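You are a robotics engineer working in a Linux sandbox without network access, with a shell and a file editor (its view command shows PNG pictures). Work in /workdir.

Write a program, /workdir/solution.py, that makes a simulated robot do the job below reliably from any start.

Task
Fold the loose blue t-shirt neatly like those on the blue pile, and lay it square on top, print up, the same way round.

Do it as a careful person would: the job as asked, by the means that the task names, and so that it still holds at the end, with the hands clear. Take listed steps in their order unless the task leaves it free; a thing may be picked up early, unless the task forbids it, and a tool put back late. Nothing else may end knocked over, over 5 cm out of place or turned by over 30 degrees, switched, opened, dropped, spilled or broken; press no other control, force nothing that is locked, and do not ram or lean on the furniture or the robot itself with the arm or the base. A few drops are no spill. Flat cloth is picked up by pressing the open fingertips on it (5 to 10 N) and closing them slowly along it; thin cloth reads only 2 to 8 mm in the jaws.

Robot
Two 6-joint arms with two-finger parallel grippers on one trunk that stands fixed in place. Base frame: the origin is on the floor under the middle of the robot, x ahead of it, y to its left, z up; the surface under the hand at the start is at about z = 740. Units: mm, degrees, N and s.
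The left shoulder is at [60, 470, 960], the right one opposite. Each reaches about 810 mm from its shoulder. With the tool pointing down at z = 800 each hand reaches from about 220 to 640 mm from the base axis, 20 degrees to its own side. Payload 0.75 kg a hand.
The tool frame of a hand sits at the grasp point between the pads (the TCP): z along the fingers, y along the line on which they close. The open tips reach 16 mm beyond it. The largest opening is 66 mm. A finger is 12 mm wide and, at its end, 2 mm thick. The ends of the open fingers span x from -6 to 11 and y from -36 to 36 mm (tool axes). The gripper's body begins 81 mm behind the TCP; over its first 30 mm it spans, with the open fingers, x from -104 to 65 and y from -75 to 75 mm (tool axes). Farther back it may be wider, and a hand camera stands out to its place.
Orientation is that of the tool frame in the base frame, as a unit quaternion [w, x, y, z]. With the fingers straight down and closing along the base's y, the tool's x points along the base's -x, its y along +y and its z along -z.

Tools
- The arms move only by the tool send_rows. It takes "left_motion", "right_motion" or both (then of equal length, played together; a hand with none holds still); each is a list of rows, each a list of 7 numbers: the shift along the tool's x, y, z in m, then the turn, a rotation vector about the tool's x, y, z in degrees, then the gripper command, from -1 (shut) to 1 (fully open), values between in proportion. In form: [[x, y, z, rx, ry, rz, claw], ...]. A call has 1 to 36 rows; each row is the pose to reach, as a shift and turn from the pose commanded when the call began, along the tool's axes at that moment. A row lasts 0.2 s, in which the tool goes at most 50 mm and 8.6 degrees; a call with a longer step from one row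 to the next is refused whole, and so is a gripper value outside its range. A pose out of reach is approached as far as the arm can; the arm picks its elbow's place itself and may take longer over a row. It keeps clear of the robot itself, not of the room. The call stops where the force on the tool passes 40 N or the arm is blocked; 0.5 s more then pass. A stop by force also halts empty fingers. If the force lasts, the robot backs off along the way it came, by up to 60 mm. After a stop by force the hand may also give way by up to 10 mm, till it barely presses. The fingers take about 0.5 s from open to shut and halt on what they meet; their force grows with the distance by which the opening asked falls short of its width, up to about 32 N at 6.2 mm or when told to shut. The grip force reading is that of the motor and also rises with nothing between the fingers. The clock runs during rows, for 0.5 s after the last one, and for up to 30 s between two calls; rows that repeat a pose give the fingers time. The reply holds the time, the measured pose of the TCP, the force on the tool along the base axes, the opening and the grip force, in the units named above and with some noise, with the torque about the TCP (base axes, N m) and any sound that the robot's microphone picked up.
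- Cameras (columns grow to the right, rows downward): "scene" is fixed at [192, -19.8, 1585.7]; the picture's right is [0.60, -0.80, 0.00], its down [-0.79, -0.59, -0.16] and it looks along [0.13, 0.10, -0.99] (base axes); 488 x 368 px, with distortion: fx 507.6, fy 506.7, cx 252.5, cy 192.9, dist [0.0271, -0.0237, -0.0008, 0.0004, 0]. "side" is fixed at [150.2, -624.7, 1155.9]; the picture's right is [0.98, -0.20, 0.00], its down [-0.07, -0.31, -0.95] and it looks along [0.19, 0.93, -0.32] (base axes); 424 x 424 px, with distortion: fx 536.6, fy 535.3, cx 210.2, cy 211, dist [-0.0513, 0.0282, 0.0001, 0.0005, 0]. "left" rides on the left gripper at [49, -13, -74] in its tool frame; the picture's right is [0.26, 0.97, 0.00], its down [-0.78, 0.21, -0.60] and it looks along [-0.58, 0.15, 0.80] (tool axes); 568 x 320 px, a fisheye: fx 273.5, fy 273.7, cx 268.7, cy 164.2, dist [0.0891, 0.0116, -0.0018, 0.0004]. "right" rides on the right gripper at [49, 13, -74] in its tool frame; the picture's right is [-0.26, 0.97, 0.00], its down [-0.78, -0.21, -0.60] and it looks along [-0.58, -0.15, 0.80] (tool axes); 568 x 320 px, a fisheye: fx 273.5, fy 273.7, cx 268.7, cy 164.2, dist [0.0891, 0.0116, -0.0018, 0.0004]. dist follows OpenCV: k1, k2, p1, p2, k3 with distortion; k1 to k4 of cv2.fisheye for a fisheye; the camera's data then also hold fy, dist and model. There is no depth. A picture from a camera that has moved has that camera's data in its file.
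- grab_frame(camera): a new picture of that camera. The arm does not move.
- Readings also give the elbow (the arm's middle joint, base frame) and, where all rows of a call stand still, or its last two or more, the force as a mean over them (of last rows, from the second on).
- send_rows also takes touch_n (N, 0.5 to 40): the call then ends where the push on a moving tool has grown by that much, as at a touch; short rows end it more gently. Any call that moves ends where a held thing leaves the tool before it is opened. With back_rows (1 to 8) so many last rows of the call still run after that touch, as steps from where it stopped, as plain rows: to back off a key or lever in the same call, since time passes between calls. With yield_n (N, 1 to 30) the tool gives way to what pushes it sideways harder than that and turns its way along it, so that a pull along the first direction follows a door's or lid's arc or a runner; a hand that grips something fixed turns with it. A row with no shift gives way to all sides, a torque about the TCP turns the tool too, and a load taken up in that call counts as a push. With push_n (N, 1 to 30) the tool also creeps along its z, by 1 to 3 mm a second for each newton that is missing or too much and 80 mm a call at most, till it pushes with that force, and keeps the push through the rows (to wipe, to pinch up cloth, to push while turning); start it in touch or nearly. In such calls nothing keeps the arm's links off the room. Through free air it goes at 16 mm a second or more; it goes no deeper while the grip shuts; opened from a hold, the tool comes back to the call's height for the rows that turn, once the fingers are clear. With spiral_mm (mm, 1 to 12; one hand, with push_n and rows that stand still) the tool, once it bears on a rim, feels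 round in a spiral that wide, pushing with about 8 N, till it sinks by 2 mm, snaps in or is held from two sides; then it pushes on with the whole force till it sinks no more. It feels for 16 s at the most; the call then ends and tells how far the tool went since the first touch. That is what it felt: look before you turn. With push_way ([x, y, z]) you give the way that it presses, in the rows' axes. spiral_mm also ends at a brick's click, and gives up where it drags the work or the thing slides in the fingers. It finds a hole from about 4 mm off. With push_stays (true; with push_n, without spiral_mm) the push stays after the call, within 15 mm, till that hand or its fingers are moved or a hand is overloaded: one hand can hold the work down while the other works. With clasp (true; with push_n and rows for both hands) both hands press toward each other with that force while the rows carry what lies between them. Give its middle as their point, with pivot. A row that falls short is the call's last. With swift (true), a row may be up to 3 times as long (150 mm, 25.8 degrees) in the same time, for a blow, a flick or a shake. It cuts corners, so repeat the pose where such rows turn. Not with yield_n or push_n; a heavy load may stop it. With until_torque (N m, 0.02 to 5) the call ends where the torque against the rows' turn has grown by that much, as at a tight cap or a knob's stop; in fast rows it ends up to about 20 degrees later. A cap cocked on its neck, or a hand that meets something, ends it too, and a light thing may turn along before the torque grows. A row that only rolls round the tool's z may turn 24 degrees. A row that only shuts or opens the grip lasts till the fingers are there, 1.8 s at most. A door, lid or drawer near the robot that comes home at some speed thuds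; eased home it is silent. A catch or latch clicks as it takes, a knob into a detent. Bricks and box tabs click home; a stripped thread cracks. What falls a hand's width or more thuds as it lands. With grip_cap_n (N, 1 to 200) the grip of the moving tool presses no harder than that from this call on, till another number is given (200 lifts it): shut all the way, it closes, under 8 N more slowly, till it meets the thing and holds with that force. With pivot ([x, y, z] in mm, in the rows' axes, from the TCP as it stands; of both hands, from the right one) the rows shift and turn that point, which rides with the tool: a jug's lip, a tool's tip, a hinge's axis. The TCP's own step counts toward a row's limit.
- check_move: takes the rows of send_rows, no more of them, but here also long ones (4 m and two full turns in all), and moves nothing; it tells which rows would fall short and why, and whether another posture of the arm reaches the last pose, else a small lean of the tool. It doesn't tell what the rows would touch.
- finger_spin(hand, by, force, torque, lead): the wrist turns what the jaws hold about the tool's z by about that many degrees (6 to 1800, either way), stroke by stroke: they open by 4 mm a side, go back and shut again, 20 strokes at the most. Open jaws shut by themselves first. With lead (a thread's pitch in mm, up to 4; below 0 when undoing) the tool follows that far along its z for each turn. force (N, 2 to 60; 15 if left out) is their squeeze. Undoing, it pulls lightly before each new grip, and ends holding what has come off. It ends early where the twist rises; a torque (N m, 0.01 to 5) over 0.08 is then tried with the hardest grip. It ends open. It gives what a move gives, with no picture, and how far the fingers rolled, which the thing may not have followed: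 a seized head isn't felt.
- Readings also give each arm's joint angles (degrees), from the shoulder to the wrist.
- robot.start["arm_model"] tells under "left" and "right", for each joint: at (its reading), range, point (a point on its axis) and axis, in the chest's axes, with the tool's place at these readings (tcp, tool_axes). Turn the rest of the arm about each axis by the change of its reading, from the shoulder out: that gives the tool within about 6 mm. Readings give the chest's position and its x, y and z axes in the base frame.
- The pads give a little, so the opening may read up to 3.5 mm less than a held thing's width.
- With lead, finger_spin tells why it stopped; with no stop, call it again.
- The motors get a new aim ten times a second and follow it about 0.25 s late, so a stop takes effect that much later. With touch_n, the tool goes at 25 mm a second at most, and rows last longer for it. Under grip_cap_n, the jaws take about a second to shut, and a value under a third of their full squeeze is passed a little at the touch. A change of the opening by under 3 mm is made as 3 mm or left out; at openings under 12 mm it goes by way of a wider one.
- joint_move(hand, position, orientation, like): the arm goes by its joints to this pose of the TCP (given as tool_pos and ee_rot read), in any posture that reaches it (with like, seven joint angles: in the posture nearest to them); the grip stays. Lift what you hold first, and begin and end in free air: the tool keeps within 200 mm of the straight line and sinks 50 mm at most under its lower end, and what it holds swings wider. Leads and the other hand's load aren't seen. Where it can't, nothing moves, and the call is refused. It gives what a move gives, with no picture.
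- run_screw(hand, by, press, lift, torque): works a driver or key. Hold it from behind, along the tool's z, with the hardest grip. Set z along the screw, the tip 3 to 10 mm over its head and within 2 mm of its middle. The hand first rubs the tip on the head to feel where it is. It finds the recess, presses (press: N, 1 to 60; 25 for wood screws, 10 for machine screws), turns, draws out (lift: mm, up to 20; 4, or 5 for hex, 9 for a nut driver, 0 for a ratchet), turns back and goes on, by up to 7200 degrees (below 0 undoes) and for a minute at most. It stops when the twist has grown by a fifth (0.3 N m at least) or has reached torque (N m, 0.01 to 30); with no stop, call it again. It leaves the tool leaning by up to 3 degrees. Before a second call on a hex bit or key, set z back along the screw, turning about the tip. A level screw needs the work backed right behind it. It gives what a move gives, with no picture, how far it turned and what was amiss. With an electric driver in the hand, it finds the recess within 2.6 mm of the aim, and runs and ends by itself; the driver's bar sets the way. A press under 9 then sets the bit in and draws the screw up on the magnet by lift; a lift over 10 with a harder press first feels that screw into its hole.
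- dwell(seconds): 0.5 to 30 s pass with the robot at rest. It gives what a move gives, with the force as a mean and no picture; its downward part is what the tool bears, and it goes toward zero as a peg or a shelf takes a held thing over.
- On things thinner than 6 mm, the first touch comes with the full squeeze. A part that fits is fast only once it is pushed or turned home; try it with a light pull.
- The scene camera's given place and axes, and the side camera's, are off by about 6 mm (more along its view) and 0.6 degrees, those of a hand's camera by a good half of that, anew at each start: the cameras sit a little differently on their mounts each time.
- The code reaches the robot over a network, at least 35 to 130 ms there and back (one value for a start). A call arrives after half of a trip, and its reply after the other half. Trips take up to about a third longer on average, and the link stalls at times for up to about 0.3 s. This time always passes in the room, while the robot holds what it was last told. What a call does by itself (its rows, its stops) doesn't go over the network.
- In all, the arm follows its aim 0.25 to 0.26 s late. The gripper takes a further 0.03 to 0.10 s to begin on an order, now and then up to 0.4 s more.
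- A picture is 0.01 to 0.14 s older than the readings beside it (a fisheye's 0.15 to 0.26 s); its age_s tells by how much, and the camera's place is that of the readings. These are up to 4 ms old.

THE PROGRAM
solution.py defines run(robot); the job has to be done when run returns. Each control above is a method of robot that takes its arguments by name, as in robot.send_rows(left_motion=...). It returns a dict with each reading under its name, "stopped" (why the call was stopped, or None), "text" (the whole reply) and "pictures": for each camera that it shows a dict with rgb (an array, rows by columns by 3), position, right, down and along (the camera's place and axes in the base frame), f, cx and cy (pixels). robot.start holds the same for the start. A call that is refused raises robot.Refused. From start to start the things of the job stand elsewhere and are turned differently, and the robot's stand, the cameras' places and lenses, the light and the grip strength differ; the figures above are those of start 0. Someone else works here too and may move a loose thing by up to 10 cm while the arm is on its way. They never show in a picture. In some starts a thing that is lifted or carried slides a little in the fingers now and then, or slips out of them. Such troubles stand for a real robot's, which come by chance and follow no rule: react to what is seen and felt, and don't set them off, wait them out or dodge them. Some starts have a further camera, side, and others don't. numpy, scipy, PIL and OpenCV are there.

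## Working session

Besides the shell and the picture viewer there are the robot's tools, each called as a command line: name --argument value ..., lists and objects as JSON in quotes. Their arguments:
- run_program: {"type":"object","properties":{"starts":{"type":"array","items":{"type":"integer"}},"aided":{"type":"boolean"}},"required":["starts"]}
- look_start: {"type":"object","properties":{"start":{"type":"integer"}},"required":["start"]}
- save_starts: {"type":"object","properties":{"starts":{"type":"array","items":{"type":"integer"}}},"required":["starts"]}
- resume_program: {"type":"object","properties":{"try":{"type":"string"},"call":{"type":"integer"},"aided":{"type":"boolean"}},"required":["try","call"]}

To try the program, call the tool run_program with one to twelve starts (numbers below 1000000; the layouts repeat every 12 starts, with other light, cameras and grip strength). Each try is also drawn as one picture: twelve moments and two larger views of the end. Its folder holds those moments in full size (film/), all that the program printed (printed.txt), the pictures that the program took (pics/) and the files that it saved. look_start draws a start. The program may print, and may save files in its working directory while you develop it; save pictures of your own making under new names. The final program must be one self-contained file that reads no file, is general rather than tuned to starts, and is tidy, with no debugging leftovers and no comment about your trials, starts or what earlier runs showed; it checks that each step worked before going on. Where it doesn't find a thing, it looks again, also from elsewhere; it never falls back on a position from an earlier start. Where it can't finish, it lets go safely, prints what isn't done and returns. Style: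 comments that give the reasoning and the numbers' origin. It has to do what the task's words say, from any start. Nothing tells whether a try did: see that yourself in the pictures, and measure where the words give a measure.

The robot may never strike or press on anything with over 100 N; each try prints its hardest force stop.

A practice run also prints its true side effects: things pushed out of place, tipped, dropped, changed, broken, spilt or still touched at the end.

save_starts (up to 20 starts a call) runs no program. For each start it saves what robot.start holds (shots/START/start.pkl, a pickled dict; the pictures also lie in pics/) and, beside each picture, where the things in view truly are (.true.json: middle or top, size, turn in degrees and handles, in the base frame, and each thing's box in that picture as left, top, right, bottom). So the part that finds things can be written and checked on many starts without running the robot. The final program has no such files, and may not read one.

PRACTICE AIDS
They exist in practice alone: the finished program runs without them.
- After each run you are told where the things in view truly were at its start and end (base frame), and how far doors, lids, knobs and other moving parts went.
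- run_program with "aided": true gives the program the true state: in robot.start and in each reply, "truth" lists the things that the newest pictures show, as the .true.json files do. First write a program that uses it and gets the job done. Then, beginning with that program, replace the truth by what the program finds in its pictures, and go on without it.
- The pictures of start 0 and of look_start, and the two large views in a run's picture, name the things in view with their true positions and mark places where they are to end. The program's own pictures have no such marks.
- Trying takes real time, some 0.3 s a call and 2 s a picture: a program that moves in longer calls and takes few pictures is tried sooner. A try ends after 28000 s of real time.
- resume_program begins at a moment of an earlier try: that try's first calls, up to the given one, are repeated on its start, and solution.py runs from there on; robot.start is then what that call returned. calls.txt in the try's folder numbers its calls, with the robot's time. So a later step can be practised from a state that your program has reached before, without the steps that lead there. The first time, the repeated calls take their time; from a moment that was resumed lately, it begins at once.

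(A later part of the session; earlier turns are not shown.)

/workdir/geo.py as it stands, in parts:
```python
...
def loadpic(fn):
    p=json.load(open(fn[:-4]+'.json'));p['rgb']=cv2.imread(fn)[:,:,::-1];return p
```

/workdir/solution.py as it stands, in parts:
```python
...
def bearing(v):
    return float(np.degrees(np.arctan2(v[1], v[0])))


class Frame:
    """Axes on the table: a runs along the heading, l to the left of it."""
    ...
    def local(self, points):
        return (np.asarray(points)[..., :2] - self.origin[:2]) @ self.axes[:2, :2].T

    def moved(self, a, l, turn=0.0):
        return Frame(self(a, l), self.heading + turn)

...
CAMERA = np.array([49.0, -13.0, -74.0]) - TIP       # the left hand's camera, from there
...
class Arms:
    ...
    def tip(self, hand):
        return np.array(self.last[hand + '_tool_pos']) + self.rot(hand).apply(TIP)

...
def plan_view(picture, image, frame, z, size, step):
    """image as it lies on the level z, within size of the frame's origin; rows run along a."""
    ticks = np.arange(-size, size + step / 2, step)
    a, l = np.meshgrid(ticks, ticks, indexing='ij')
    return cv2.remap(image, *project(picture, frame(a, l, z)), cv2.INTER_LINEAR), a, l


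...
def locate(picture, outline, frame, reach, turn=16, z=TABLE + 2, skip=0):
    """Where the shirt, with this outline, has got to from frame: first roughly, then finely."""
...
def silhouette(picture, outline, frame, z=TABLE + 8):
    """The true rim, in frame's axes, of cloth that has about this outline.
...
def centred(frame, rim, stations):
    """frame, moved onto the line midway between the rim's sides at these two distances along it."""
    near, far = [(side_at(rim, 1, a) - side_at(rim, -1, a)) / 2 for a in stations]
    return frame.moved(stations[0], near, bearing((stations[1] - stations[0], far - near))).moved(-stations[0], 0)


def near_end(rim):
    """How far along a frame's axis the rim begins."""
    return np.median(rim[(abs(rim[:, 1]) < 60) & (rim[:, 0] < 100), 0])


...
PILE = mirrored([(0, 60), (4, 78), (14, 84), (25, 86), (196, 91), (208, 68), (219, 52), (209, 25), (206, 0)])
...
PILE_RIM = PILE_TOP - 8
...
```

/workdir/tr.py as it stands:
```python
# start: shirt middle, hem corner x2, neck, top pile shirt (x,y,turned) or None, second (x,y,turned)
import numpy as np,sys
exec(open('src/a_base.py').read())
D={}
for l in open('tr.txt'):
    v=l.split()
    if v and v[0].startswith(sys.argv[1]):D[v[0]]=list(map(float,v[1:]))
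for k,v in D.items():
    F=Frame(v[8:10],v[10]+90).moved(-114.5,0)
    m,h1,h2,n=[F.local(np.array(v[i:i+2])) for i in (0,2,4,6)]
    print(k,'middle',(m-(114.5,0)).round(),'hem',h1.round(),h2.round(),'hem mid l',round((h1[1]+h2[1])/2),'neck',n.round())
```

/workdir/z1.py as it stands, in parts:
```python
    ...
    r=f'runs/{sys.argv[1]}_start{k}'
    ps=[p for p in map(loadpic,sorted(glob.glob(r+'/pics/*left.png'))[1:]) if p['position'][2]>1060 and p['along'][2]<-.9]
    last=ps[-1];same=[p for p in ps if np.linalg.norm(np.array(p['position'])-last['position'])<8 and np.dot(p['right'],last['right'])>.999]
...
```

run_program --starts '[265,266,267,268,269,270,271,272,273,274]' --aided false

```text
start 265: the program ran to its end; ended at 201 s after 138 calls; force stops 0; side effects: none; picture: runs/103_start265/film.png
truly, at the start (base frame, mm): blue t-shirt middle [432.0, 64.0, 742.0], its own corners (two of the hem, then the upper outer ends) [[191.0, -89.0, 742.0], [211.0, 244.0, 742.0], [562.0, 309.0, 743.0], [532.0, -195.0, 743.0]], the middle of its top edge [635.0, 52.0, 742.0], 100% lying open; folded blue t-shirt middle [372.0, 536.0, 792.0], turned -116.0 degrees; folded blue t-shirt middle [379.0, 533.0, 771.0], turned -115.0 degrees; folded blue t-shirt middle [376.0, 541.0, 750.0], turned -117.0 degrees
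truly, at the end (base frame, mm): blue t-shirt middle [372.0, 539.0, 816.0], its own corners (two of the hem, then the upper outer ends) [[479.0, 564.0, 809.0], [418.0, 444.0, 807.0], [432.0, 558.0, 815.0], [380.0, 538.0, 807.0]], the middle of its top edge [474.0, 491.0, 804.0], 27% lying open; folded blue t-shirt middle [373.0, 536.0, 792.0], turned -116.0 degrees; folded blue t-shirt middle [379.0, 533.0, 771.0], turned -115.0 degrees; folded blue t-shirt middle [376.0, 541.0, 750.0], turned -117.0 degrees

start 266: the program ran to its end; ended at 188 s after 126 calls; force stops 0; side effects: none; picture: runs/103_start266/film.png
truly, at the start (base frame, mm): blue t-shirt middle [458.0, 92.0, 742.0], its own corners (two of the hem, then the upper outer ends) [[243.0, -95.0, 742.0], [212.0, 236.0, 742.0], [549.0, 354.0, 743.0], [596.0, -148.0, 743.0]], the middle of its top edge [660.0, 111.0, 742.0], 100% lying open; folded blue t-shirt middle [398.0, 500.0, 792.0], turned -115.0 degrees; folded blue t-shirt middle [405.0, 496.0, 771.0], turned -113.0 degrees; folded blue t-shirt middle [401.0, 505.0, 750.0], turned -116.0 degrees
truly, at the end (base frame, mm): blue t-shirt middle [393.0, 507.0, 816.0], its own corners (two of the hem, then the upper outer ends) [[486.0, 517.0, 809.0], [456.0, 418.0, 808.0], [429.0, 527.0, 824.0], [397.0, 519.0, 808.0]], the middle of its top edge [488.0, 461.0, 804.0], 25% lying open; folded blue t-shirt middle [397.0, 500.0, 792.0], turned -114.0 degrees; folded blue t-shirt middle [405.0, 496.0, 771.0], turned -113.0 degrees; folded blue t-shirt middle [401.0, 505.0, 750.0], turned -116.0 degrees

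start 267: the program ran to its end; ended at 198 s after 134 calls; force stops 0; side effects: none; picture: runs/103_start267/film.png
truly, at the start (base frame, mm): blue t-shirt middle [438.0, 28.0, 742.0], its own corners (two of the hem, then the upper outer ends) [[197.0, -123.0, 742.0], [218.0, 209.0, 742.0], [569.0, 273.0, 743.0], [537.0, -231.0, 743.0]], the middle of its top edge [641.0, 16.0, 742.0], 100% lying open; folded blue t-shirt middle [375.0, 505.0, 792.0], turned -114.0 degrees; folded blue t-shirt middle [382.0, 501.0, 771.0], turned -113.0 degrees; folded blue t-shirt middle [378.0, 510.0, 750.0], turned -116.0 degrees
truly, at the end (base frame, mm): blue t-shirt middle [363.0, 503.0, 817.0], its own corners (two of the hem, then the upper outer ends) [[476.0, 522.0, 808.0], [394.0, 399.0, 810.0], [406.0, 523.0, 818.0], [352.0, 513.0, 809.0]], the middle of its top edge [460.0, 454.0, 808.0], 25% lying open; folded blue t-shirt middle [376.0, 504.0, 792.0], turned -114.0 degrees; folded blue t-shirt middle [383.0, 501.0, 771.0], turned -113.0 degrees; folded blue t-shirt middle [379.0, 510.0, 750.0], turned -116.0 degrees

start 268: the program ran to its end; ended at 201 s after 138 calls; force stops 0; side effects: none; picture: runs/103_start268/film.png
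truly, at the start (base frame, mm): blue t-shirt middle [451.0, 41.0, 742.0], its own corners (two of the hem, then the upper outer ends) [[212.0, -115.0, 742.0], [228.0, 218.0, 742.0], [578.0, 287.0, 743.0], [554.0, -217.0, 743.0]], the middle of its top edge [654.0, 31.0, 742.0], 100% lying open; folded blue t-shirt middle [339.0, 468.0, 792.0], turned -106.0 degrees; folded blue t-shirt middle [347.0, 460.0, 771.0], turned -105.0 degrees; folded blue t-shirt middle [342.0, 469.0, 750.0], turned -108.0 degrees
truly, at the end (base frame, mm): blue t-shirt middle [324.0, 476.0, 817.0], its own corners (two of the hem, then the upper outer ends) [[427.0, 523.0, 809.0], [395.0, 387.0, 808.0], [378.0, 514.0, 830.0], [296.0, 500.0, 807.0]], the middle of its top edge [427.0, 442.0, 805.0], 25% lying open; folded blue t-shirt middle [339.0, 468.0, 792.0], turned -106.0 degrees; folded blue t-shirt middle [347.0, 460.0, 771.0], turned -105.0 degrees; folded blue t-shirt middle [342.0, 469.0, 750.0], turned -108.0 degrees

start 269: the program ran to its end; ended at 220 s after 146 calls; force stops 0; side effects: none; picture: runs/103_start269/film.png
truly, at the start (base frame, mm): blue t-shirt middle [446.0, -66.0, 742.0], its own corners (two of the hem, then the upper outer ends) [[228.0, -250.0, 742.0], [202.0, 82.0, 742.0], [540.0, 195.0, 743.0], [580.0, -308.0, 743.0]], the middle of its top edge [648.0, -50.0, 742.0], 100% lying open; folded blue t-shirt middle [394.0, 393.0, 792.0], turned -90.0 degrees; folded blue t-shirt middle [407.0, 392.0, 771.0], turned -89.0 degrees; folded blue t-shirt middle [399.0, 396.0, 750.0], turned -91.0 degrees
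truly, at the end (base frame, mm): blue t-shirt middle [378.0, 386.0, 816.0], its own corners (two of the hem, then the upper outer ends) [[469.0, 456.0, 809.0], [468.0, 322.0, 808.0], [394.0, 405.0, 807.0], [403.0, 331.0, 827.0]], the middle of its top edge [488.0, 384.0, 804.0], 26% lying open; folded blue t-shirt middle [396.0, 393.0, 792.0], turned -90.0 degrees

start 270: the program ran to its end; ended at 206 s after 138 calls; force stops 0; side effects: none; picture: runs/103_start270/film.png
truly, at the start (base frame, mm): blue t-shirt middle [444.0, -66.0, 742.0], its own corners (two of the hem, then the upper outer ends) [[216.0, -238.0, 742.0], [209.0, 95.0, 742.0], [553.0, 189.0, 743.0], [565.0, -316.0, 743.0]], the middle of its top edge [647.0, -62.0, 742.0], 100% lying open
truly, at the end (base frame, mm): blue t-shirt middle [389.0, 493.0, 816.0], its own corners (two of the hem, then the upper outer ends) [[454.0, 596.0, 808.0], [499.0, 461.0, 808.0], [397.0, 506.0, 807.0], [425.0, 494.0, 813.0]], the middle of its top edge [488.0, 527.0, 810.0], 26% lying open; folded blue t-shirt middle [399.0, 495.0, 792.0], turned -70.0 degrees; folded blue t-shirt middle [409.0, 496.0, 771.0], turned -69.0 degrees; folded blue t-shirt middle [402.0, 501.0, 750.0], turned -72.0 degrees

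start 271: the program ran to its end; ended at 245 s after 153 calls; force stops 0; side effects: none; picture: runs/103_start271/film.png
truly, at the start (base frame, mm): blue t-shirt middle [430.0, 40.0, 742.0], its own corners (two of the hem, then the upper outer ends) [[189.0, -111.0, 742.0], [210.0, 221.0, 742.0], [561.0, 285.0, 743.0], [528.0, -219.0, 743.0]], the middle of its top edge [633.0, 28.0, 742.0], 100% lying open; folded blue t-shirt middle [377.0, 409.0, 792.0], turned -80.0 degrees; folded blue t-shirt middle [389.0, 415.0, 771.0], turned -79.0 degrees; folded blue t-shirt middle [382.0, 419.0, 750.0], turned -82.0 degrees
truly, at the end (base frame, mm): blue t-shirt middle [372.0, 408.0, 817.0], its own corners (two of the hem, then the upper outer ends) [[458.0, 481.0, 807.0], [466.0, 349.0, 810.0], [385.0, 432.0, 815.0], [384.0, 390.0, 807.0]], the middle of its top edge [480.0, 419.0, 807.0], 26% lying open; folded blue t-shirt middle [377.0, 409.0, 792.0], turned -80.0 degrees; folded blue t-shirt middle [389.0, 415.0, 771.0], turned -79.0 degrees

start 272: the program ran to its end; ended at 311 s after 238 calls; force stops 0; side effects: tee pile was pushed out of place; tee pile was pushed out of place; tee pile was pushed out of place; picture: runs/103_start272/film.png
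truly, at the start (base frame, mm): blue t-shirt middle [428.0, -39.0, 742.0], its own corners (two of the hem, then the upper outer ends) [[205.0, -217.0, 742.0], [188.0, 115.0, 742.0], [530.0, 219.0, 743.0], [556.0, -285.0, 743.0]], the middle of its top edge [631.0, -28.0, 742.0], 100% lying open; folded blue t-shirt middle [408.0, 385.0, 792.0], turned -69.0 degrees; folded blue t-shirt middle [419.0, 384.0, 771.0], turned -67.0 degrees; folded blue t-shirt middle [412.0, 388.0, 750.0], turned -70.0 degrees
truly, at the end (base frame, mm): blue t-shirt middle [558.0, 401.0, 799.0], its own corners (two of the hem, then the upper outer ends) [[637.0, 493.0, 783.0], [623.0, 361.0, 741.0], [609.0, 339.0, 771.0], [604.0, 400.0, 815.0]], the middle of its top edge [647.0, 408.0, 764.0], 28% lying open; folded blue t-shirt middle [510.0, 489.0, 779.0], turned -87.0 degrees; folded blue t-shirt middle [504.0, 422.0, 761.0], turned -83.0 degrees; folded blue t-shirt middle [445.0, 340.0, 750.0], turned -68.0 degrees
The shirt is not laid square with the pile: the shirt does not lie square on the pile

start 273: the program ran to its end; ended at 203 s after 131 calls; force stops 0; side effects: none; picture: runs/103_start273/film.png
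truly, at the start (base frame, mm): blue t-shirt middle [451.0, 53.0, 742.0], its own corners (two of the hem, then the upper outer ends) [[223.0, -119.0, 742.0], [216.0, 214.0, 742.0], [560.0, 308.0, 743.0], [572.0, -197.0, 742.0]], the middle of its top edge [654.0, 57.0, 742.0], 100% lying open; folded blue t-shirt middle [388.0, 442.0, 792.0], turned -79.0 degrees; folded blue t-shirt middle [400.0, 447.0, 771.0], turned -77.0 degrees; folded blue t-shirt middle [393.0, 452.0, 750.0], turned -80.0 degrees
truly, at the end (base frame, mm): blue t-shirt middle [382.0, 447.0, 815.0], its own corners (two of the hem, then the upper outer ends) [[452.0, 517.0, 808.0], [489.0, 389.0, 808.0], [398.0, 519.0, 830.0], [422.0, 420.0, 807.0]], the middle of its top edge [492.0, 470.0, 804.0], 26% lying open; folded blue t-shirt middle [389.0, 442.0, 792.0], turned -78.0 degrees; folded blue t-shirt middle [400.0, 447.0, 771.0], turned -77.0 degrees; folded blue t-shirt middle [393.0, 452.0, 750.0], turned -80.0 degrees

start 274: the program ran to its end; ended at 218 s after 146 calls; force stops 0; side effects: none; picture: runs/103_start274/film.png
truly, at the start (base frame, mm): blue t-shirt middle [460.0, 68.0, 742.0], its own corners (two of the hem, then the upper outer ends) [[231.0, -102.0, 742.0], [226.0, 231.0, 742.0], [569.0, 321.0, 742.0], [579.0, -183.0, 743.0]], the middle of its top edge [663.0, 71.0, 742.0], 100% lying open; folded blue t-shirt middle [371.0, 412.0, 792.0], turned -70.0 degrees; folded blue t-shirt middle [382.0, 411.0, 771.0], turned -68.0 degrees; folded blue t-shirt middle [374.0, 416.0, 750.0], turned -71.0 degrees
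truly, at the end (base frame, mm): blue t-shirt middle [356.0, 412.0, 816.0], its own corners (two of the hem, then the upper outer ends) [[407.0, 510.0, 808.0], [472.0, 378.0, 809.0], [369.0, 464.0, 815.0], [351.0, 424.0, 807.0]], the middle of its top edge [455.0, 454.0, 808.0], 26% lying open; folded blue t-shirt middle [373.0, 411.0, 792.0], turned -69.0 degrees; folded blue t-shirt middle [384.0, 412.0, 771.0], turned -68.0 degrees; folded blue t-shirt middle [376.0, 416.0, 750.0], turned -71.0 degrees
```

```bash
cd /workdir; cat >> tr.txt <<'E'
103_265 372 539 479 564 418 444 474 491 373 536 -116
103_266 393 507 486 517 456 418 488 461 397 500 -114
103_267 363 503 476 522 394 399 460 454 376 504 -114
103_268 324 476 427 523 395 387 427 442 339 468 -106
103_269 378 386 469 456 468 322 488 384 396 393 -90
103_270 389 493 454 596 499 461 488 527 399 495 -70
103_271 372 408 458 481 466 349 480 419 377 409 -80
103_272 558 401 637 493 623 361 647 408 408 385 -69
103_273 382 447 452 517 489 389 492 470 389 442 -78
103_274 356 412 407 510 472 378 455 454 373 411 -69
E
python tr.py 103; sed -i 's/^for r in sorted(glob.glob(f.runs\/{sys.argv\[1\]}\*.),key=lambda r:int(r.split(.start.)\[1\])):/&\n    if r.endswith("272"):continue/' e3.py; python e3.py 103; cat > g9.py <<'E'
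import glob,cv2,numpy as np,sys
fs=sorted(glob.glob(sys.argv[1]+'/pics/*.png'));fs=[f for f in fs if int(sys.argv[2])<=int(f.split('/')[-1][:3])<=int(sys.argv[3])]
ims=[]
for f in fs[:30]:
    im=cv2.resize(cv2.imread(f),(330,210));cv2.putText(im,f.split('/')[-1],(3,14),0,0.5,(0,255,255),1);ims.append(im)
while len(ims)%5:ims.append(ims[0]*0)
cv2.imwrite('m1.png',np.vstack([np.hstack(ims[i:i+5]) for i in range(0,len(ims),5)]))
E
ls runs/103_start272/pics/*.png | xargs -n1 basename | tr '\n' ' '; python g9.py runs/103_start272 85 175
```

```text
103_265 middle [-2.  2.] hem [197.  72.] [195. -63.] hem mid l 4 neck [225.   4.]
103_266 middle [-7.  5.] hem [189.  52.] [202. -51.] hem mid l 0 neck [213.   1.]
103_267 middle [-11.  -6.] hem [199.  57.] [174. -89.] hem mid l -16 neck [212. -12.]
103_268 middle [-17.   4.] hem [184.  77.] [191. -62.] hem mid l 7 neck [206.  -1.]
103_269 middle [-18.  -7.] hem [188.  63.] [186. -71.] hem mid l -4 neck [206.  -9.]
103_270 middle [-10.   2.] hem [201.  76.] [197. -66.] hem mid l 5 neck [209.  -0.]
103_271 middle [-5. -0.] hem [207.  57.] [192. -75.] hem mid l -9 neck [218.  -8.]
103_272 middle [146. -39.] hem [367.  19.] [307. -99.] hem mid l -40 neck [346. -64.]
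103_273 middle [-6.  6.] hem [192.  60.] [201. -73.] hem mid l -6 neck [221.   6.]
103_274 middle [-16.   7.] hem [182.  80.] [195. -66.] hem mid l 7 neck [206.  11.]
103_start265 near 4.0 left [90, 92, 98] 99.0 right [87, 93, 94] 95.0 width 194.0
103_start266 near 4.0 left [82, 88, 94] 95.0 right [85, 86, 87] 94.0 width 189.0
103_start267 near -4.0 left [82, 87, 90] 91.0 right [92, 101, 108] 110.0 width 201.0
103_start268 near -10.0 left [92, 94, 100] 101.0 right [90, 95, 95] 96.0 width 197.0
103_start269 near -4.0 left [84, 86, 86] 88.0 right [92, 100, 104] 106.0 width 194.0
103_start270 near -4.0 left [94, 98, 98] 99.0 right [92, 97, 100] 102.0 width 201.0
103_start271 near 0.0 left [86, 96, 96] 100.0 right [91, 99, 100] 102.0 width 202.0
103_start273 near 0.0 left [86, 96, 104] 104.0 right [87, 87, 94] 97.0 width 201.0
103_start274 near -6.0 left [89, 94, 99] 100.0 right [87, 86, 83] 94.0 width 194.0
000_left.png 000_right.png 000_scene.png 000_side.png 002_scene.png 004_right.png 008_right.png 011_scene.png 014_scene.png 016_scene.png 020_scene.png 022_left.png 026_left.png 028_scene.png 031_scene.png 033_scene.png 037_scene.png 040_right.png 045_right.png 054_scene.png 056_left.png 057_right.png 063_left.png 064_right.png 068_left.png 070_scene.png 073_scene.png 074_scene.png 076_scene.png 081_scene.png 083_left.png 086_left.png 088_scene.png 090_left.png 096_scene.png 104_scene.png 106_left.png 109_left.png 111_left.png 113_left.png 116_left.png 119_left.png 124_scene.png 129_left.png 131_left.png 133_left.png 135_left.png 137_left.png 159_left.png 172_left.png 184_left.png 197_left.png 199_left.png 201_left.png 203_left.png 222_left.png 224_left.png 233_left.png 241_left.png 253_left.png 255_left.png 259_left.png 262_left.png 266_left.png 
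```

View /workdir/runs/103_start272/film.png

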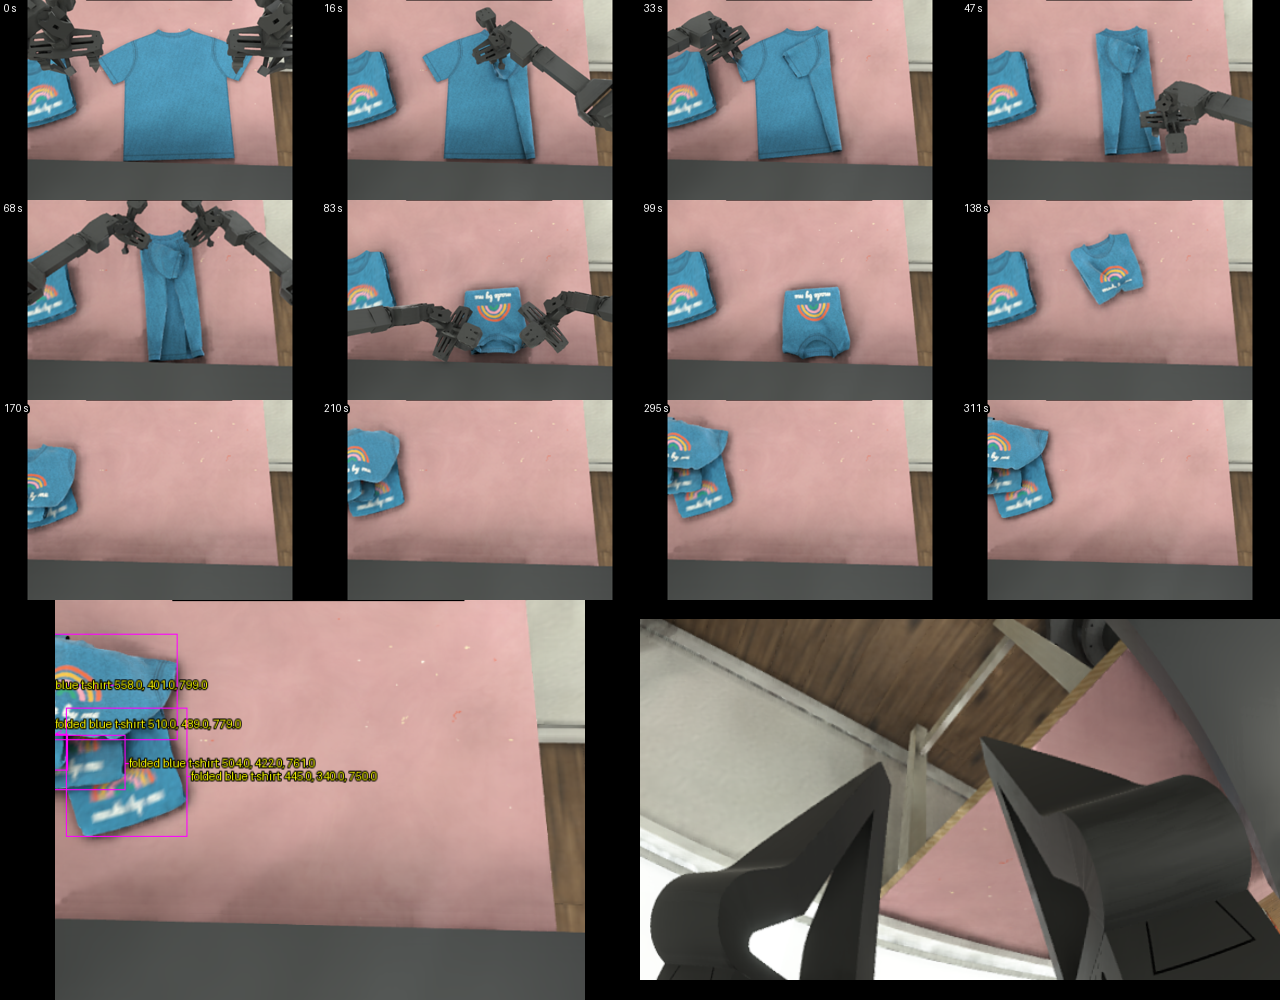

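View /workdir/m1.png

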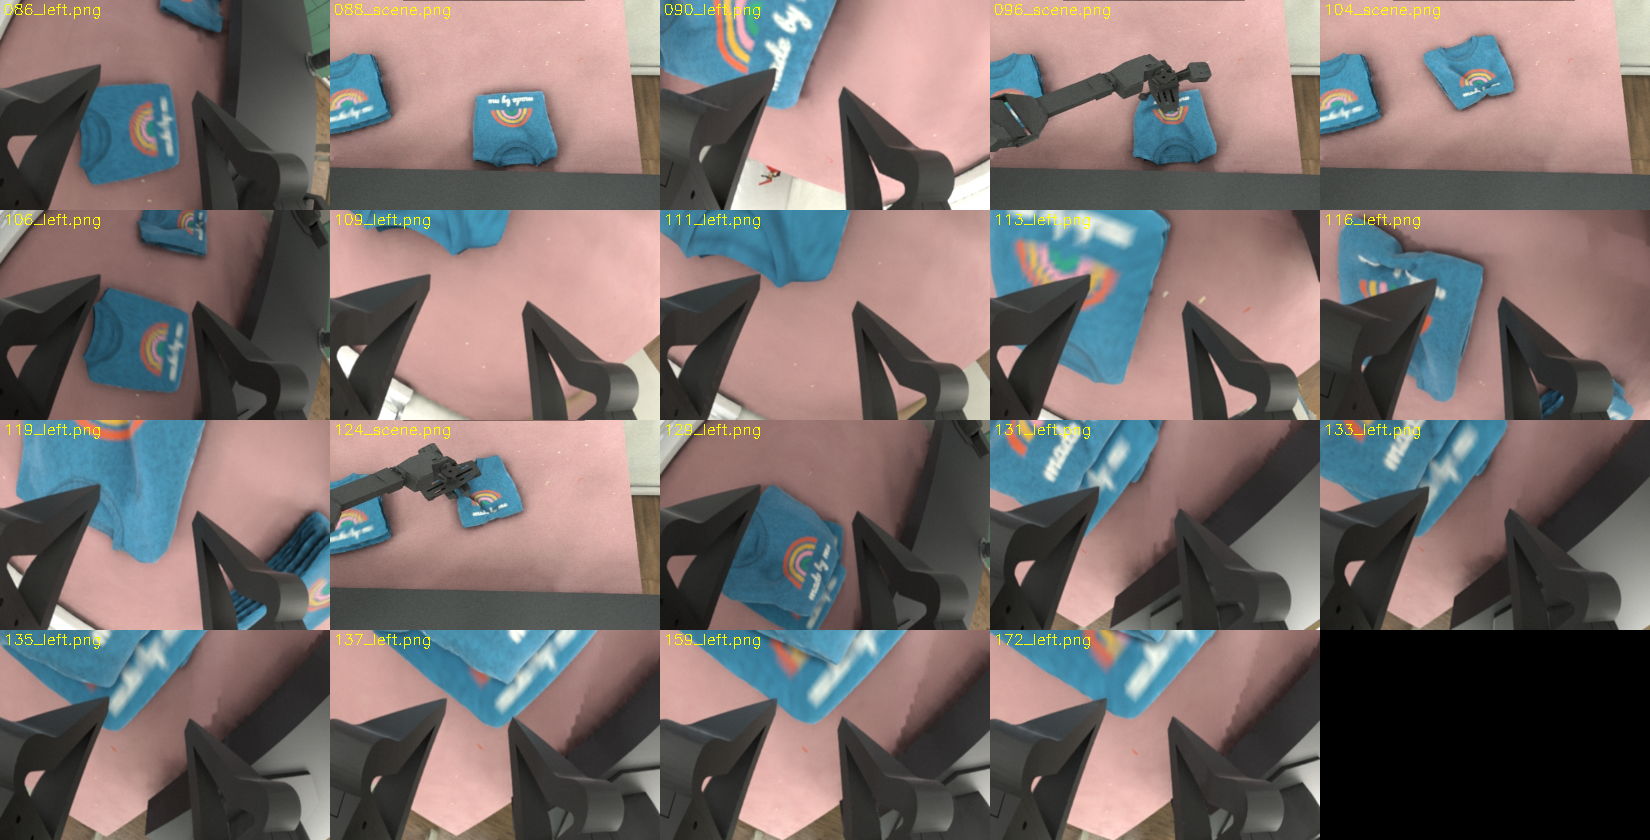

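View /workdir/m.png

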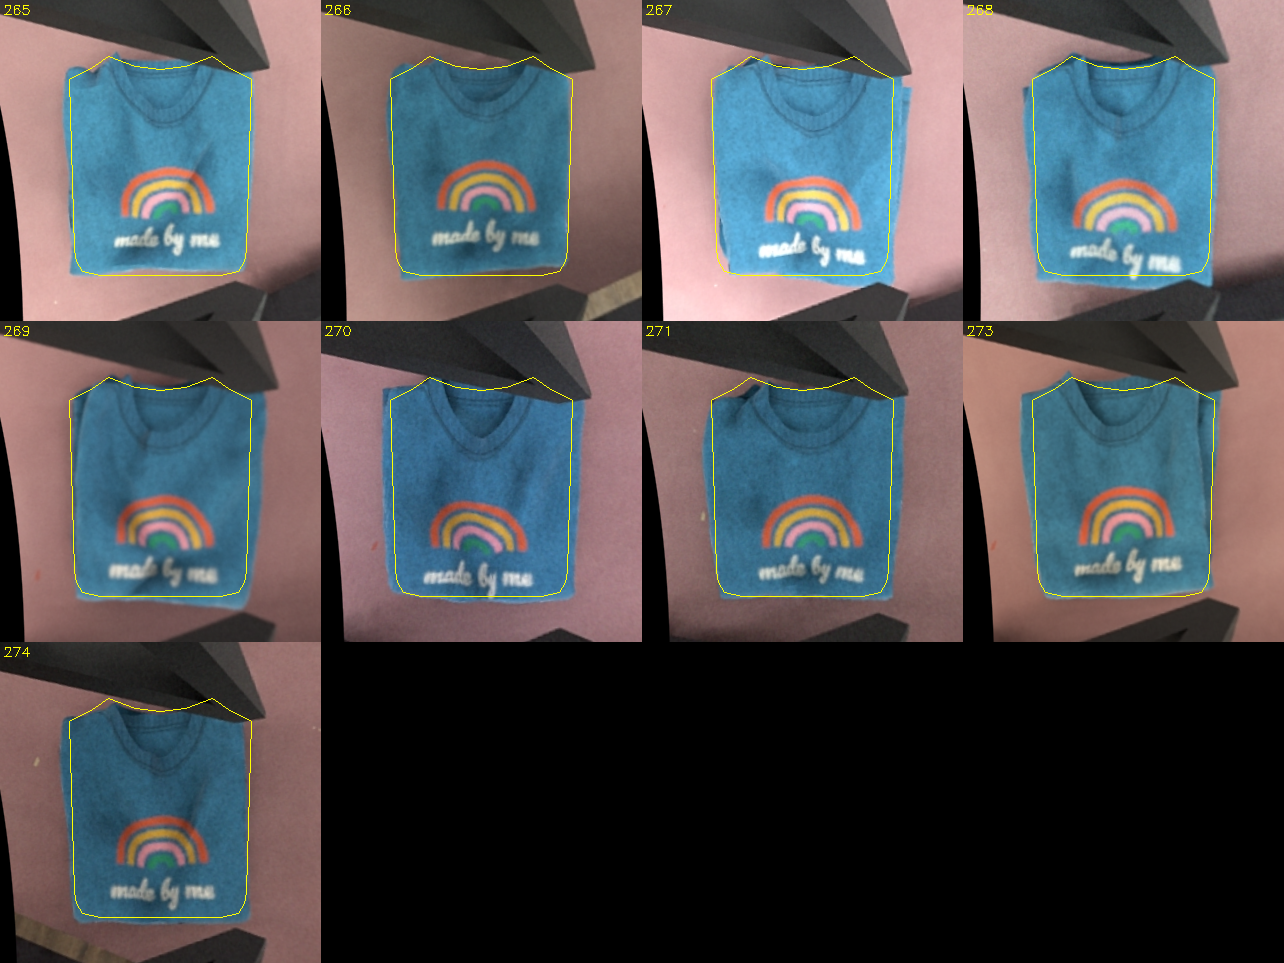

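```bash
cd /workdir; cat > g10.py <<'E'
import glob,cv2,numpy as np
from geo import *
exec(open('solution.py').read())
r='runs/103_start272/pics/';F=Frame((408,385),21).moved(-114.5,0)
p=loadpic(r+'106_left.png');G=locate(p,PILE,F,60,z=PILE_RIM)
for _ in range(2):
    rim=silhouette(p,PILE,G,PILE_RIM);G=centred(G,rim,(45,165)).moved(near_end(rim),0)
print('seen',F.local(G.origin).round(),round(G.heading,1))
ims=[]
for n in(106,109,111,113,129,131,133,135,137,159):
    p=loadpic(r+'%d_left.png'%n);R=np.array([p['right'],p['down'],p['along']])
    Rt=np.array([[.26,.97,0],[-.78,.21,-.6],[-.58,.15,.8]]);M=R.T@Rt;tip=np.array(p['position'])-M@CAMERA
    print(n,'tip in true pile frame',F.local(tip).round(),round(tip[2]),'az',round(bearing(M@[-1,0,0])-21))
    im=np.ascontiguousarray(plan_view(p,np.ascontiguousarray(p['rgb'][:,:,::-1]),F.moved(115,0),PILE_RIM,190,1.2)[0][::-1,::-1])
    cv2.polylines(im,[(np.array([(190-l,190-(a-115)) for a,l in PILE])/1.2).round().astype('i4')],True,(0,255,255),1)
    a,l=F.local(tip);cv2.circle(im,(int((190-l)/1.2),int((190-a+115)/1.2)),4,(0,0,255),-1)
    cv2.putText(im,str(n),(3,14),0,0.5,(0,255,255),1);ims.append(im)
cv2.imwrite('m1.png',np.vstack([np.hstack(ims[:5]),np.hstack(ims[5:])]))
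E
python g10.py; cp m1.png m2.png; python z1.py 103 273 267 269
```

```text
seen [22. 16.] 18.5
106 tip in true pile frame [139. -17.] 1029 az 88
109 tip in true pile frame [222.  84.] 836 az -2
111 tip in true pile frame [200.  76.] 825 az -3
113 tip in true pile frame [45. 74.] 831 az -3
129 tip in true pile frame [142. -17.] 1029 az 89
131 tip in true pile frame [ 4. 53.] 862 az 89
133 tip in true pile frame [20. 76.] 861 az 89
135 tip in true pile frame [ 36. 106.] 860 az 89
137 tip in true pile frame [ 91. 122.] 863 az 89
159 tip in true pile frame [ 86. 128.] 844 az 90
```

View /workdir/m2.png

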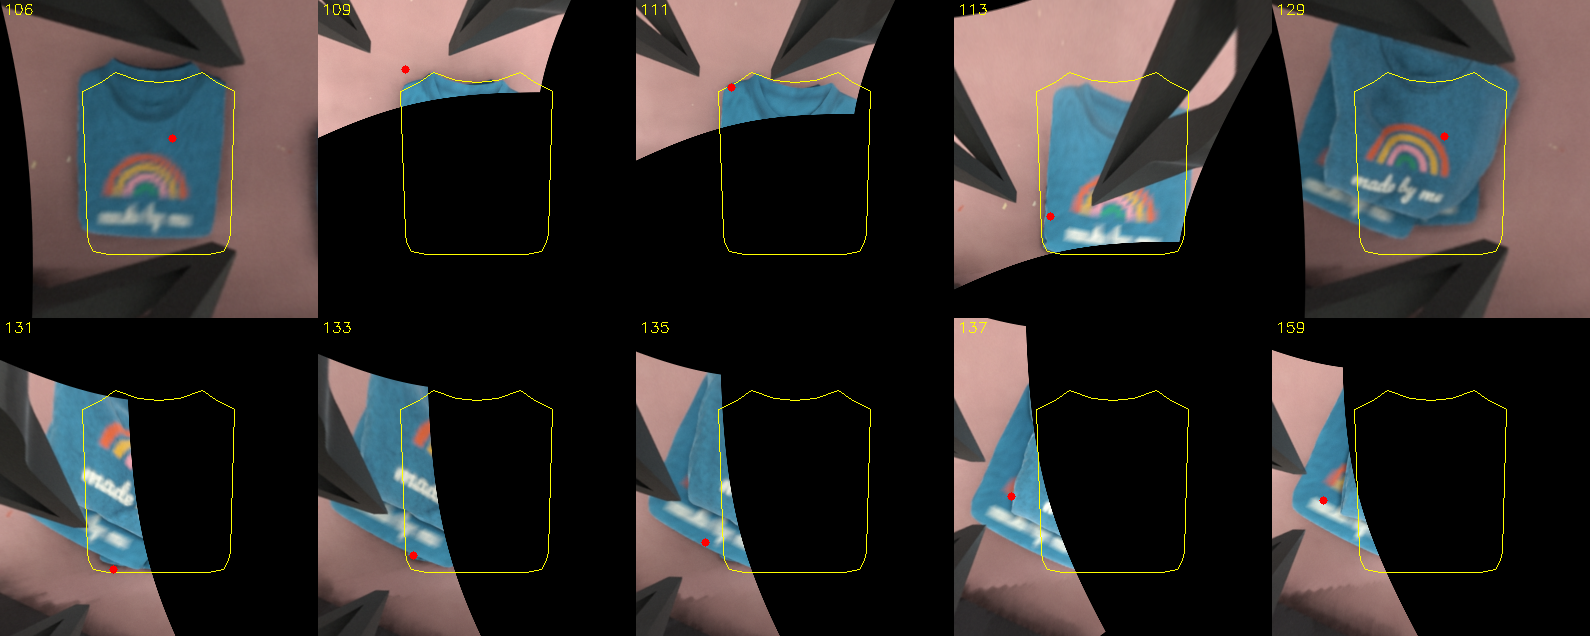

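View /workdir/m1.png

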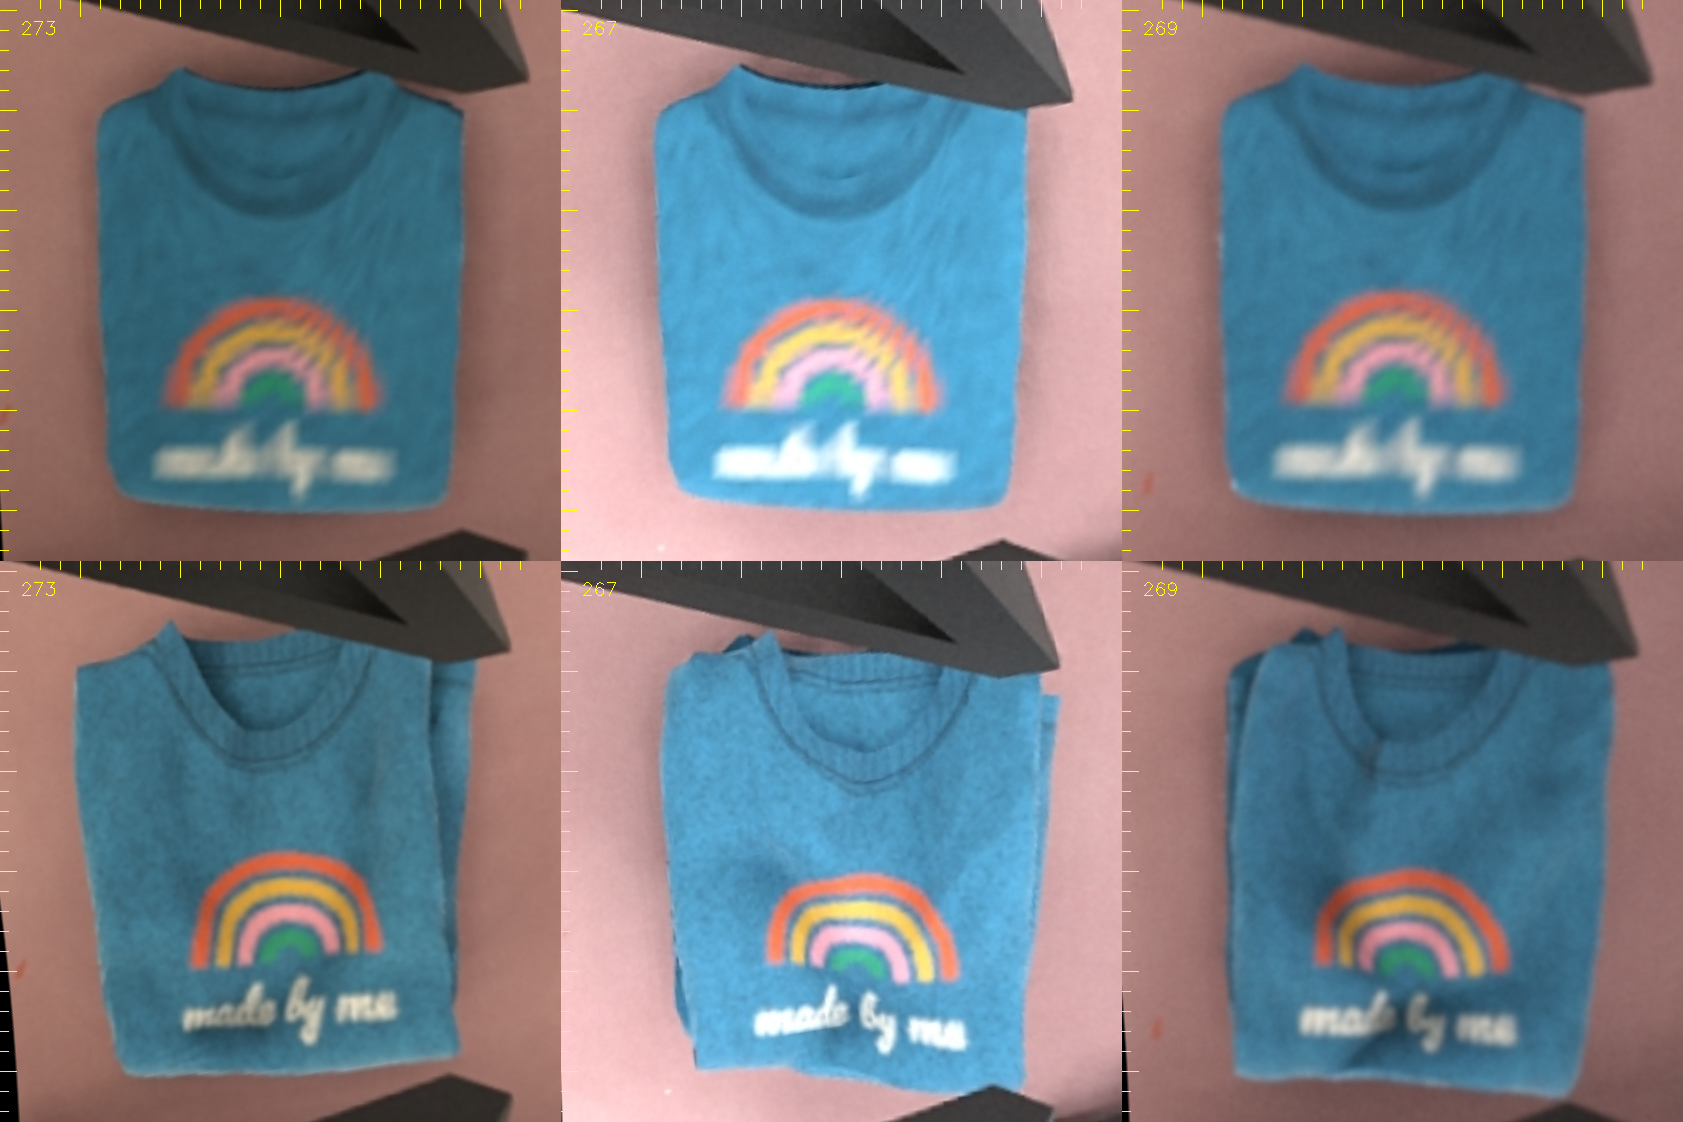

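```bash
cd /workdir; cmp solution.py dev/solution_103.py && echo same; grep -n "def sight_end" -A75 solution.py; grep -n "def draw_square" -A70 solution.py
```

```text
same
1088:def sight_end(arms, pile):
1089-    """The pile's frame as the left hand reads it in the posture in which it draws, from the near left corner."""
1090-    corner = Spot('left', PILE, pile, (4, 80), 90, 54, 0, PILE_TOP + 5, PILE_RIM, thick=27, roll=4)
1091-    corner.at = np.array([0, 60.0])
1092-    sight(arms, corner, (90, 50, 24))
1093-    return corner.frame
1094-
1095-
1096-def draw_fold(arms, pile, lies):
1097-    """Draws the shirt by its fold toward the pile's."""
1098-    l, pull = best_draw(lies)
1099-    # How a pull turns the shirt is sure only to 4 degrees in 50 mm. So a long one stops early, and is aimed anew.
1100-    if lies.origin[0] > LAST_DRAW + 8:
1101-        pull *= 1 - LAST_DRAW / lies.origin[0]
1102-    grip = Spot('left', PILE, pile, (0, 45), 90, 44, 0, PILE_TOP + 5, PILE_RIM, thick=27, roll=4, straight=True)
1103-    # The jaws straddle the fold. The towed side lies thicker, which puts the middle of the drag 6 mm to the left.
1104-    grip.at = lies(3, l + 6)[:2]
1105-    # The outer finger is to stand 12 mm within the pile's round edge, on which it would snag.
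1106-    grip.at[0] += np.clip(12 + grip.opening / 2 - grip.at[0], 0, 9)
1107-    pinch(arms, [grip], within=7, give=FOLD_GIVE)
1108-    # The jaws have gathered the fold toward the inner finger; of that give, 8 mm are slack.
1109-    way = grip.got + np.linspace((FOLD_GIVE, 0), pull[:2] + (FOLD_GIVE - 8, 0), 6)
1110-    arms.play({'left': [pose('left', grip.frame(a, l, grip.top + grip.rise + 14), grip.rot) for a, l in way]})
1111-    let_go(arms, ['left'], 40, 55, away={'left': -22 * pile.axes[0]})
1112-
1113-
1114-def draw_square(arms, pile, view, seen, mark):
1115-    """Draws the shirt back until it lies square on the pile."""
1116-    lies = persist(arms, on_pile, view, seen, mark)
1117-    pile = persist(arms, sight_end, pile)
1118-    for _ in range(4):
1119-        if lies.origin[0] < 16:     # with less of the pile bare, the outer finger has nothing to stand on
1120-            break
1121-        try:
1122-            draw_fold(arms, pile, lies)
1123-        except Trouble:
1124-            arms.clear()
1125-        lies = persist(arms, on_pile, view, seen, mark)
1126-    # Its edges are to lie within 25 mm of the pile's.
1127-    if np.abs(lies(*FOLDED.T)[:, :2] - FOLDED).max() > 25:
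1128-        raise Trouble('the shirt does not lie square on the pile')
1129-
1130-
1131-# ----------------------------------------------------------------- the job
1132-
1133-def persist(arms, step, *known):
1134-    """Each step begins by looking, and checks what it sees. So after trouble it can let go and begin again."""
1135-    for tries in range(3):
1136-        try:
1137-            return step(arms, *known)
1138-        except Trouble:
1139-            if tries == 2:
1140-                raise
1141-            arms.clear()
1142-
1143-
1144-def run(robot):
1145-    arms = Arms(robot)
1146-    undone = 'folded and laid on the pile'
1147-    try:
1148-        arms.park()
1149-        side, frame, lies = persist(arms, fold_first_side)
1150-        frame = persist(arms, fold_second_side, side, frame, lies)
1151-        frame = persist(arms, fold_in_half, frame)
1152-        frame, mark = persist(arms, find_mark, frame)
1153-        undone = 'laid on the pile'
1154-        pile = persist(arms, find_pile)
1155-        frame = persist(arms, turn_round, frame, pile)
1156-        pile, view, seen = persist(arms, tow_onto, frame, pile)
1157-        undone = 'laid square with the pile'
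1158-        draw_square(arms, pile, view, seen, mark)
1159-    except (Trouble, robot.Refused) as trouble:
1160-        print(f'The shirt is not {undone}: {trouble}')
1161-    try:
1162-        arms.clear()
1163-    except (Trouble, robot.Refused) as trouble:
1114:def draw_square(arms, pile, view, seen, mark):
1115-    """Draws the shirt back until it lies square on the pile."""
1116-    lies = persist(arms, on_pile, view, seen, mark)
1117-    pile = persist(arms, sight_end, pile)
1118-    for _ in range(4):
1119-        if lies.origin[0] < 16:     # with less of the pile bare, the outer finger has nothing to stand on
1120-            break
1121-        try:
1122-            draw_fold(arms, pile, lies)
1123-        except Trouble:
1124-            arms.clear()
1125-        lies = persist(arms, on_pile, view, seen, mark)
1126-    # Its edges are to lie within 25 mm of the pile's.
1127-    if np.abs(lies(*FOLDED.T)[:, :2] - FOLDED).max() > 25:
1128-        raise Trouble('the shirt does not lie square on the pile')
1129-
1130-
1131-# ----------------------------------------------------------------- the job
1132-
1133-def persist(arms, step, *known):
1134-    """Each step begins by looking, and checks what it sees. So after trouble it can let go and begin again."""
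1135-    for tries in range(3):
1136-        try:
1137-            return step(arms, *known)
1138-        except Trouble:
1139-            if tries == 2:
1140-                raise
1141-            arms.clear()
1142-
1143-
1144-def run(robot):
1145-    arms = Arms(robot)
1146-    undone = 'folded and laid on the pile'
1147-    try:
1148-        arms.park()
1149-        side, frame, lies = persist(arms, fold_first_side)
1150-        frame = persist(arms, fold_second_side, side, frame, lies)
1151-        frame = persist(arms, fold_in_half, frame)
1152-        frame, mark = persist(arms, find_mark, frame)
1153-        undone = 'laid on the pile'
1154-        pile = persist(arms, find_pile)
1155-        frame = persist(arms, turn_round, frame, pile)
1156-        pile, view, seen = persist(arms, tow_onto, frame, pile)
1157-        undone = 'laid square with the pile'
1158-        draw_square(arms, pile, view, seen, mark)
1159-    except (Trouble, robot.Refused) as trouble:
1160-        print(f'The shirt is not {undone}: {trouble}')
1161-    try:
1162-        arms.clear()
1163-    except (Trouble, robot.Refused) as trouble:
1164-        print(f'The hands are not parked: {trouble}')
```

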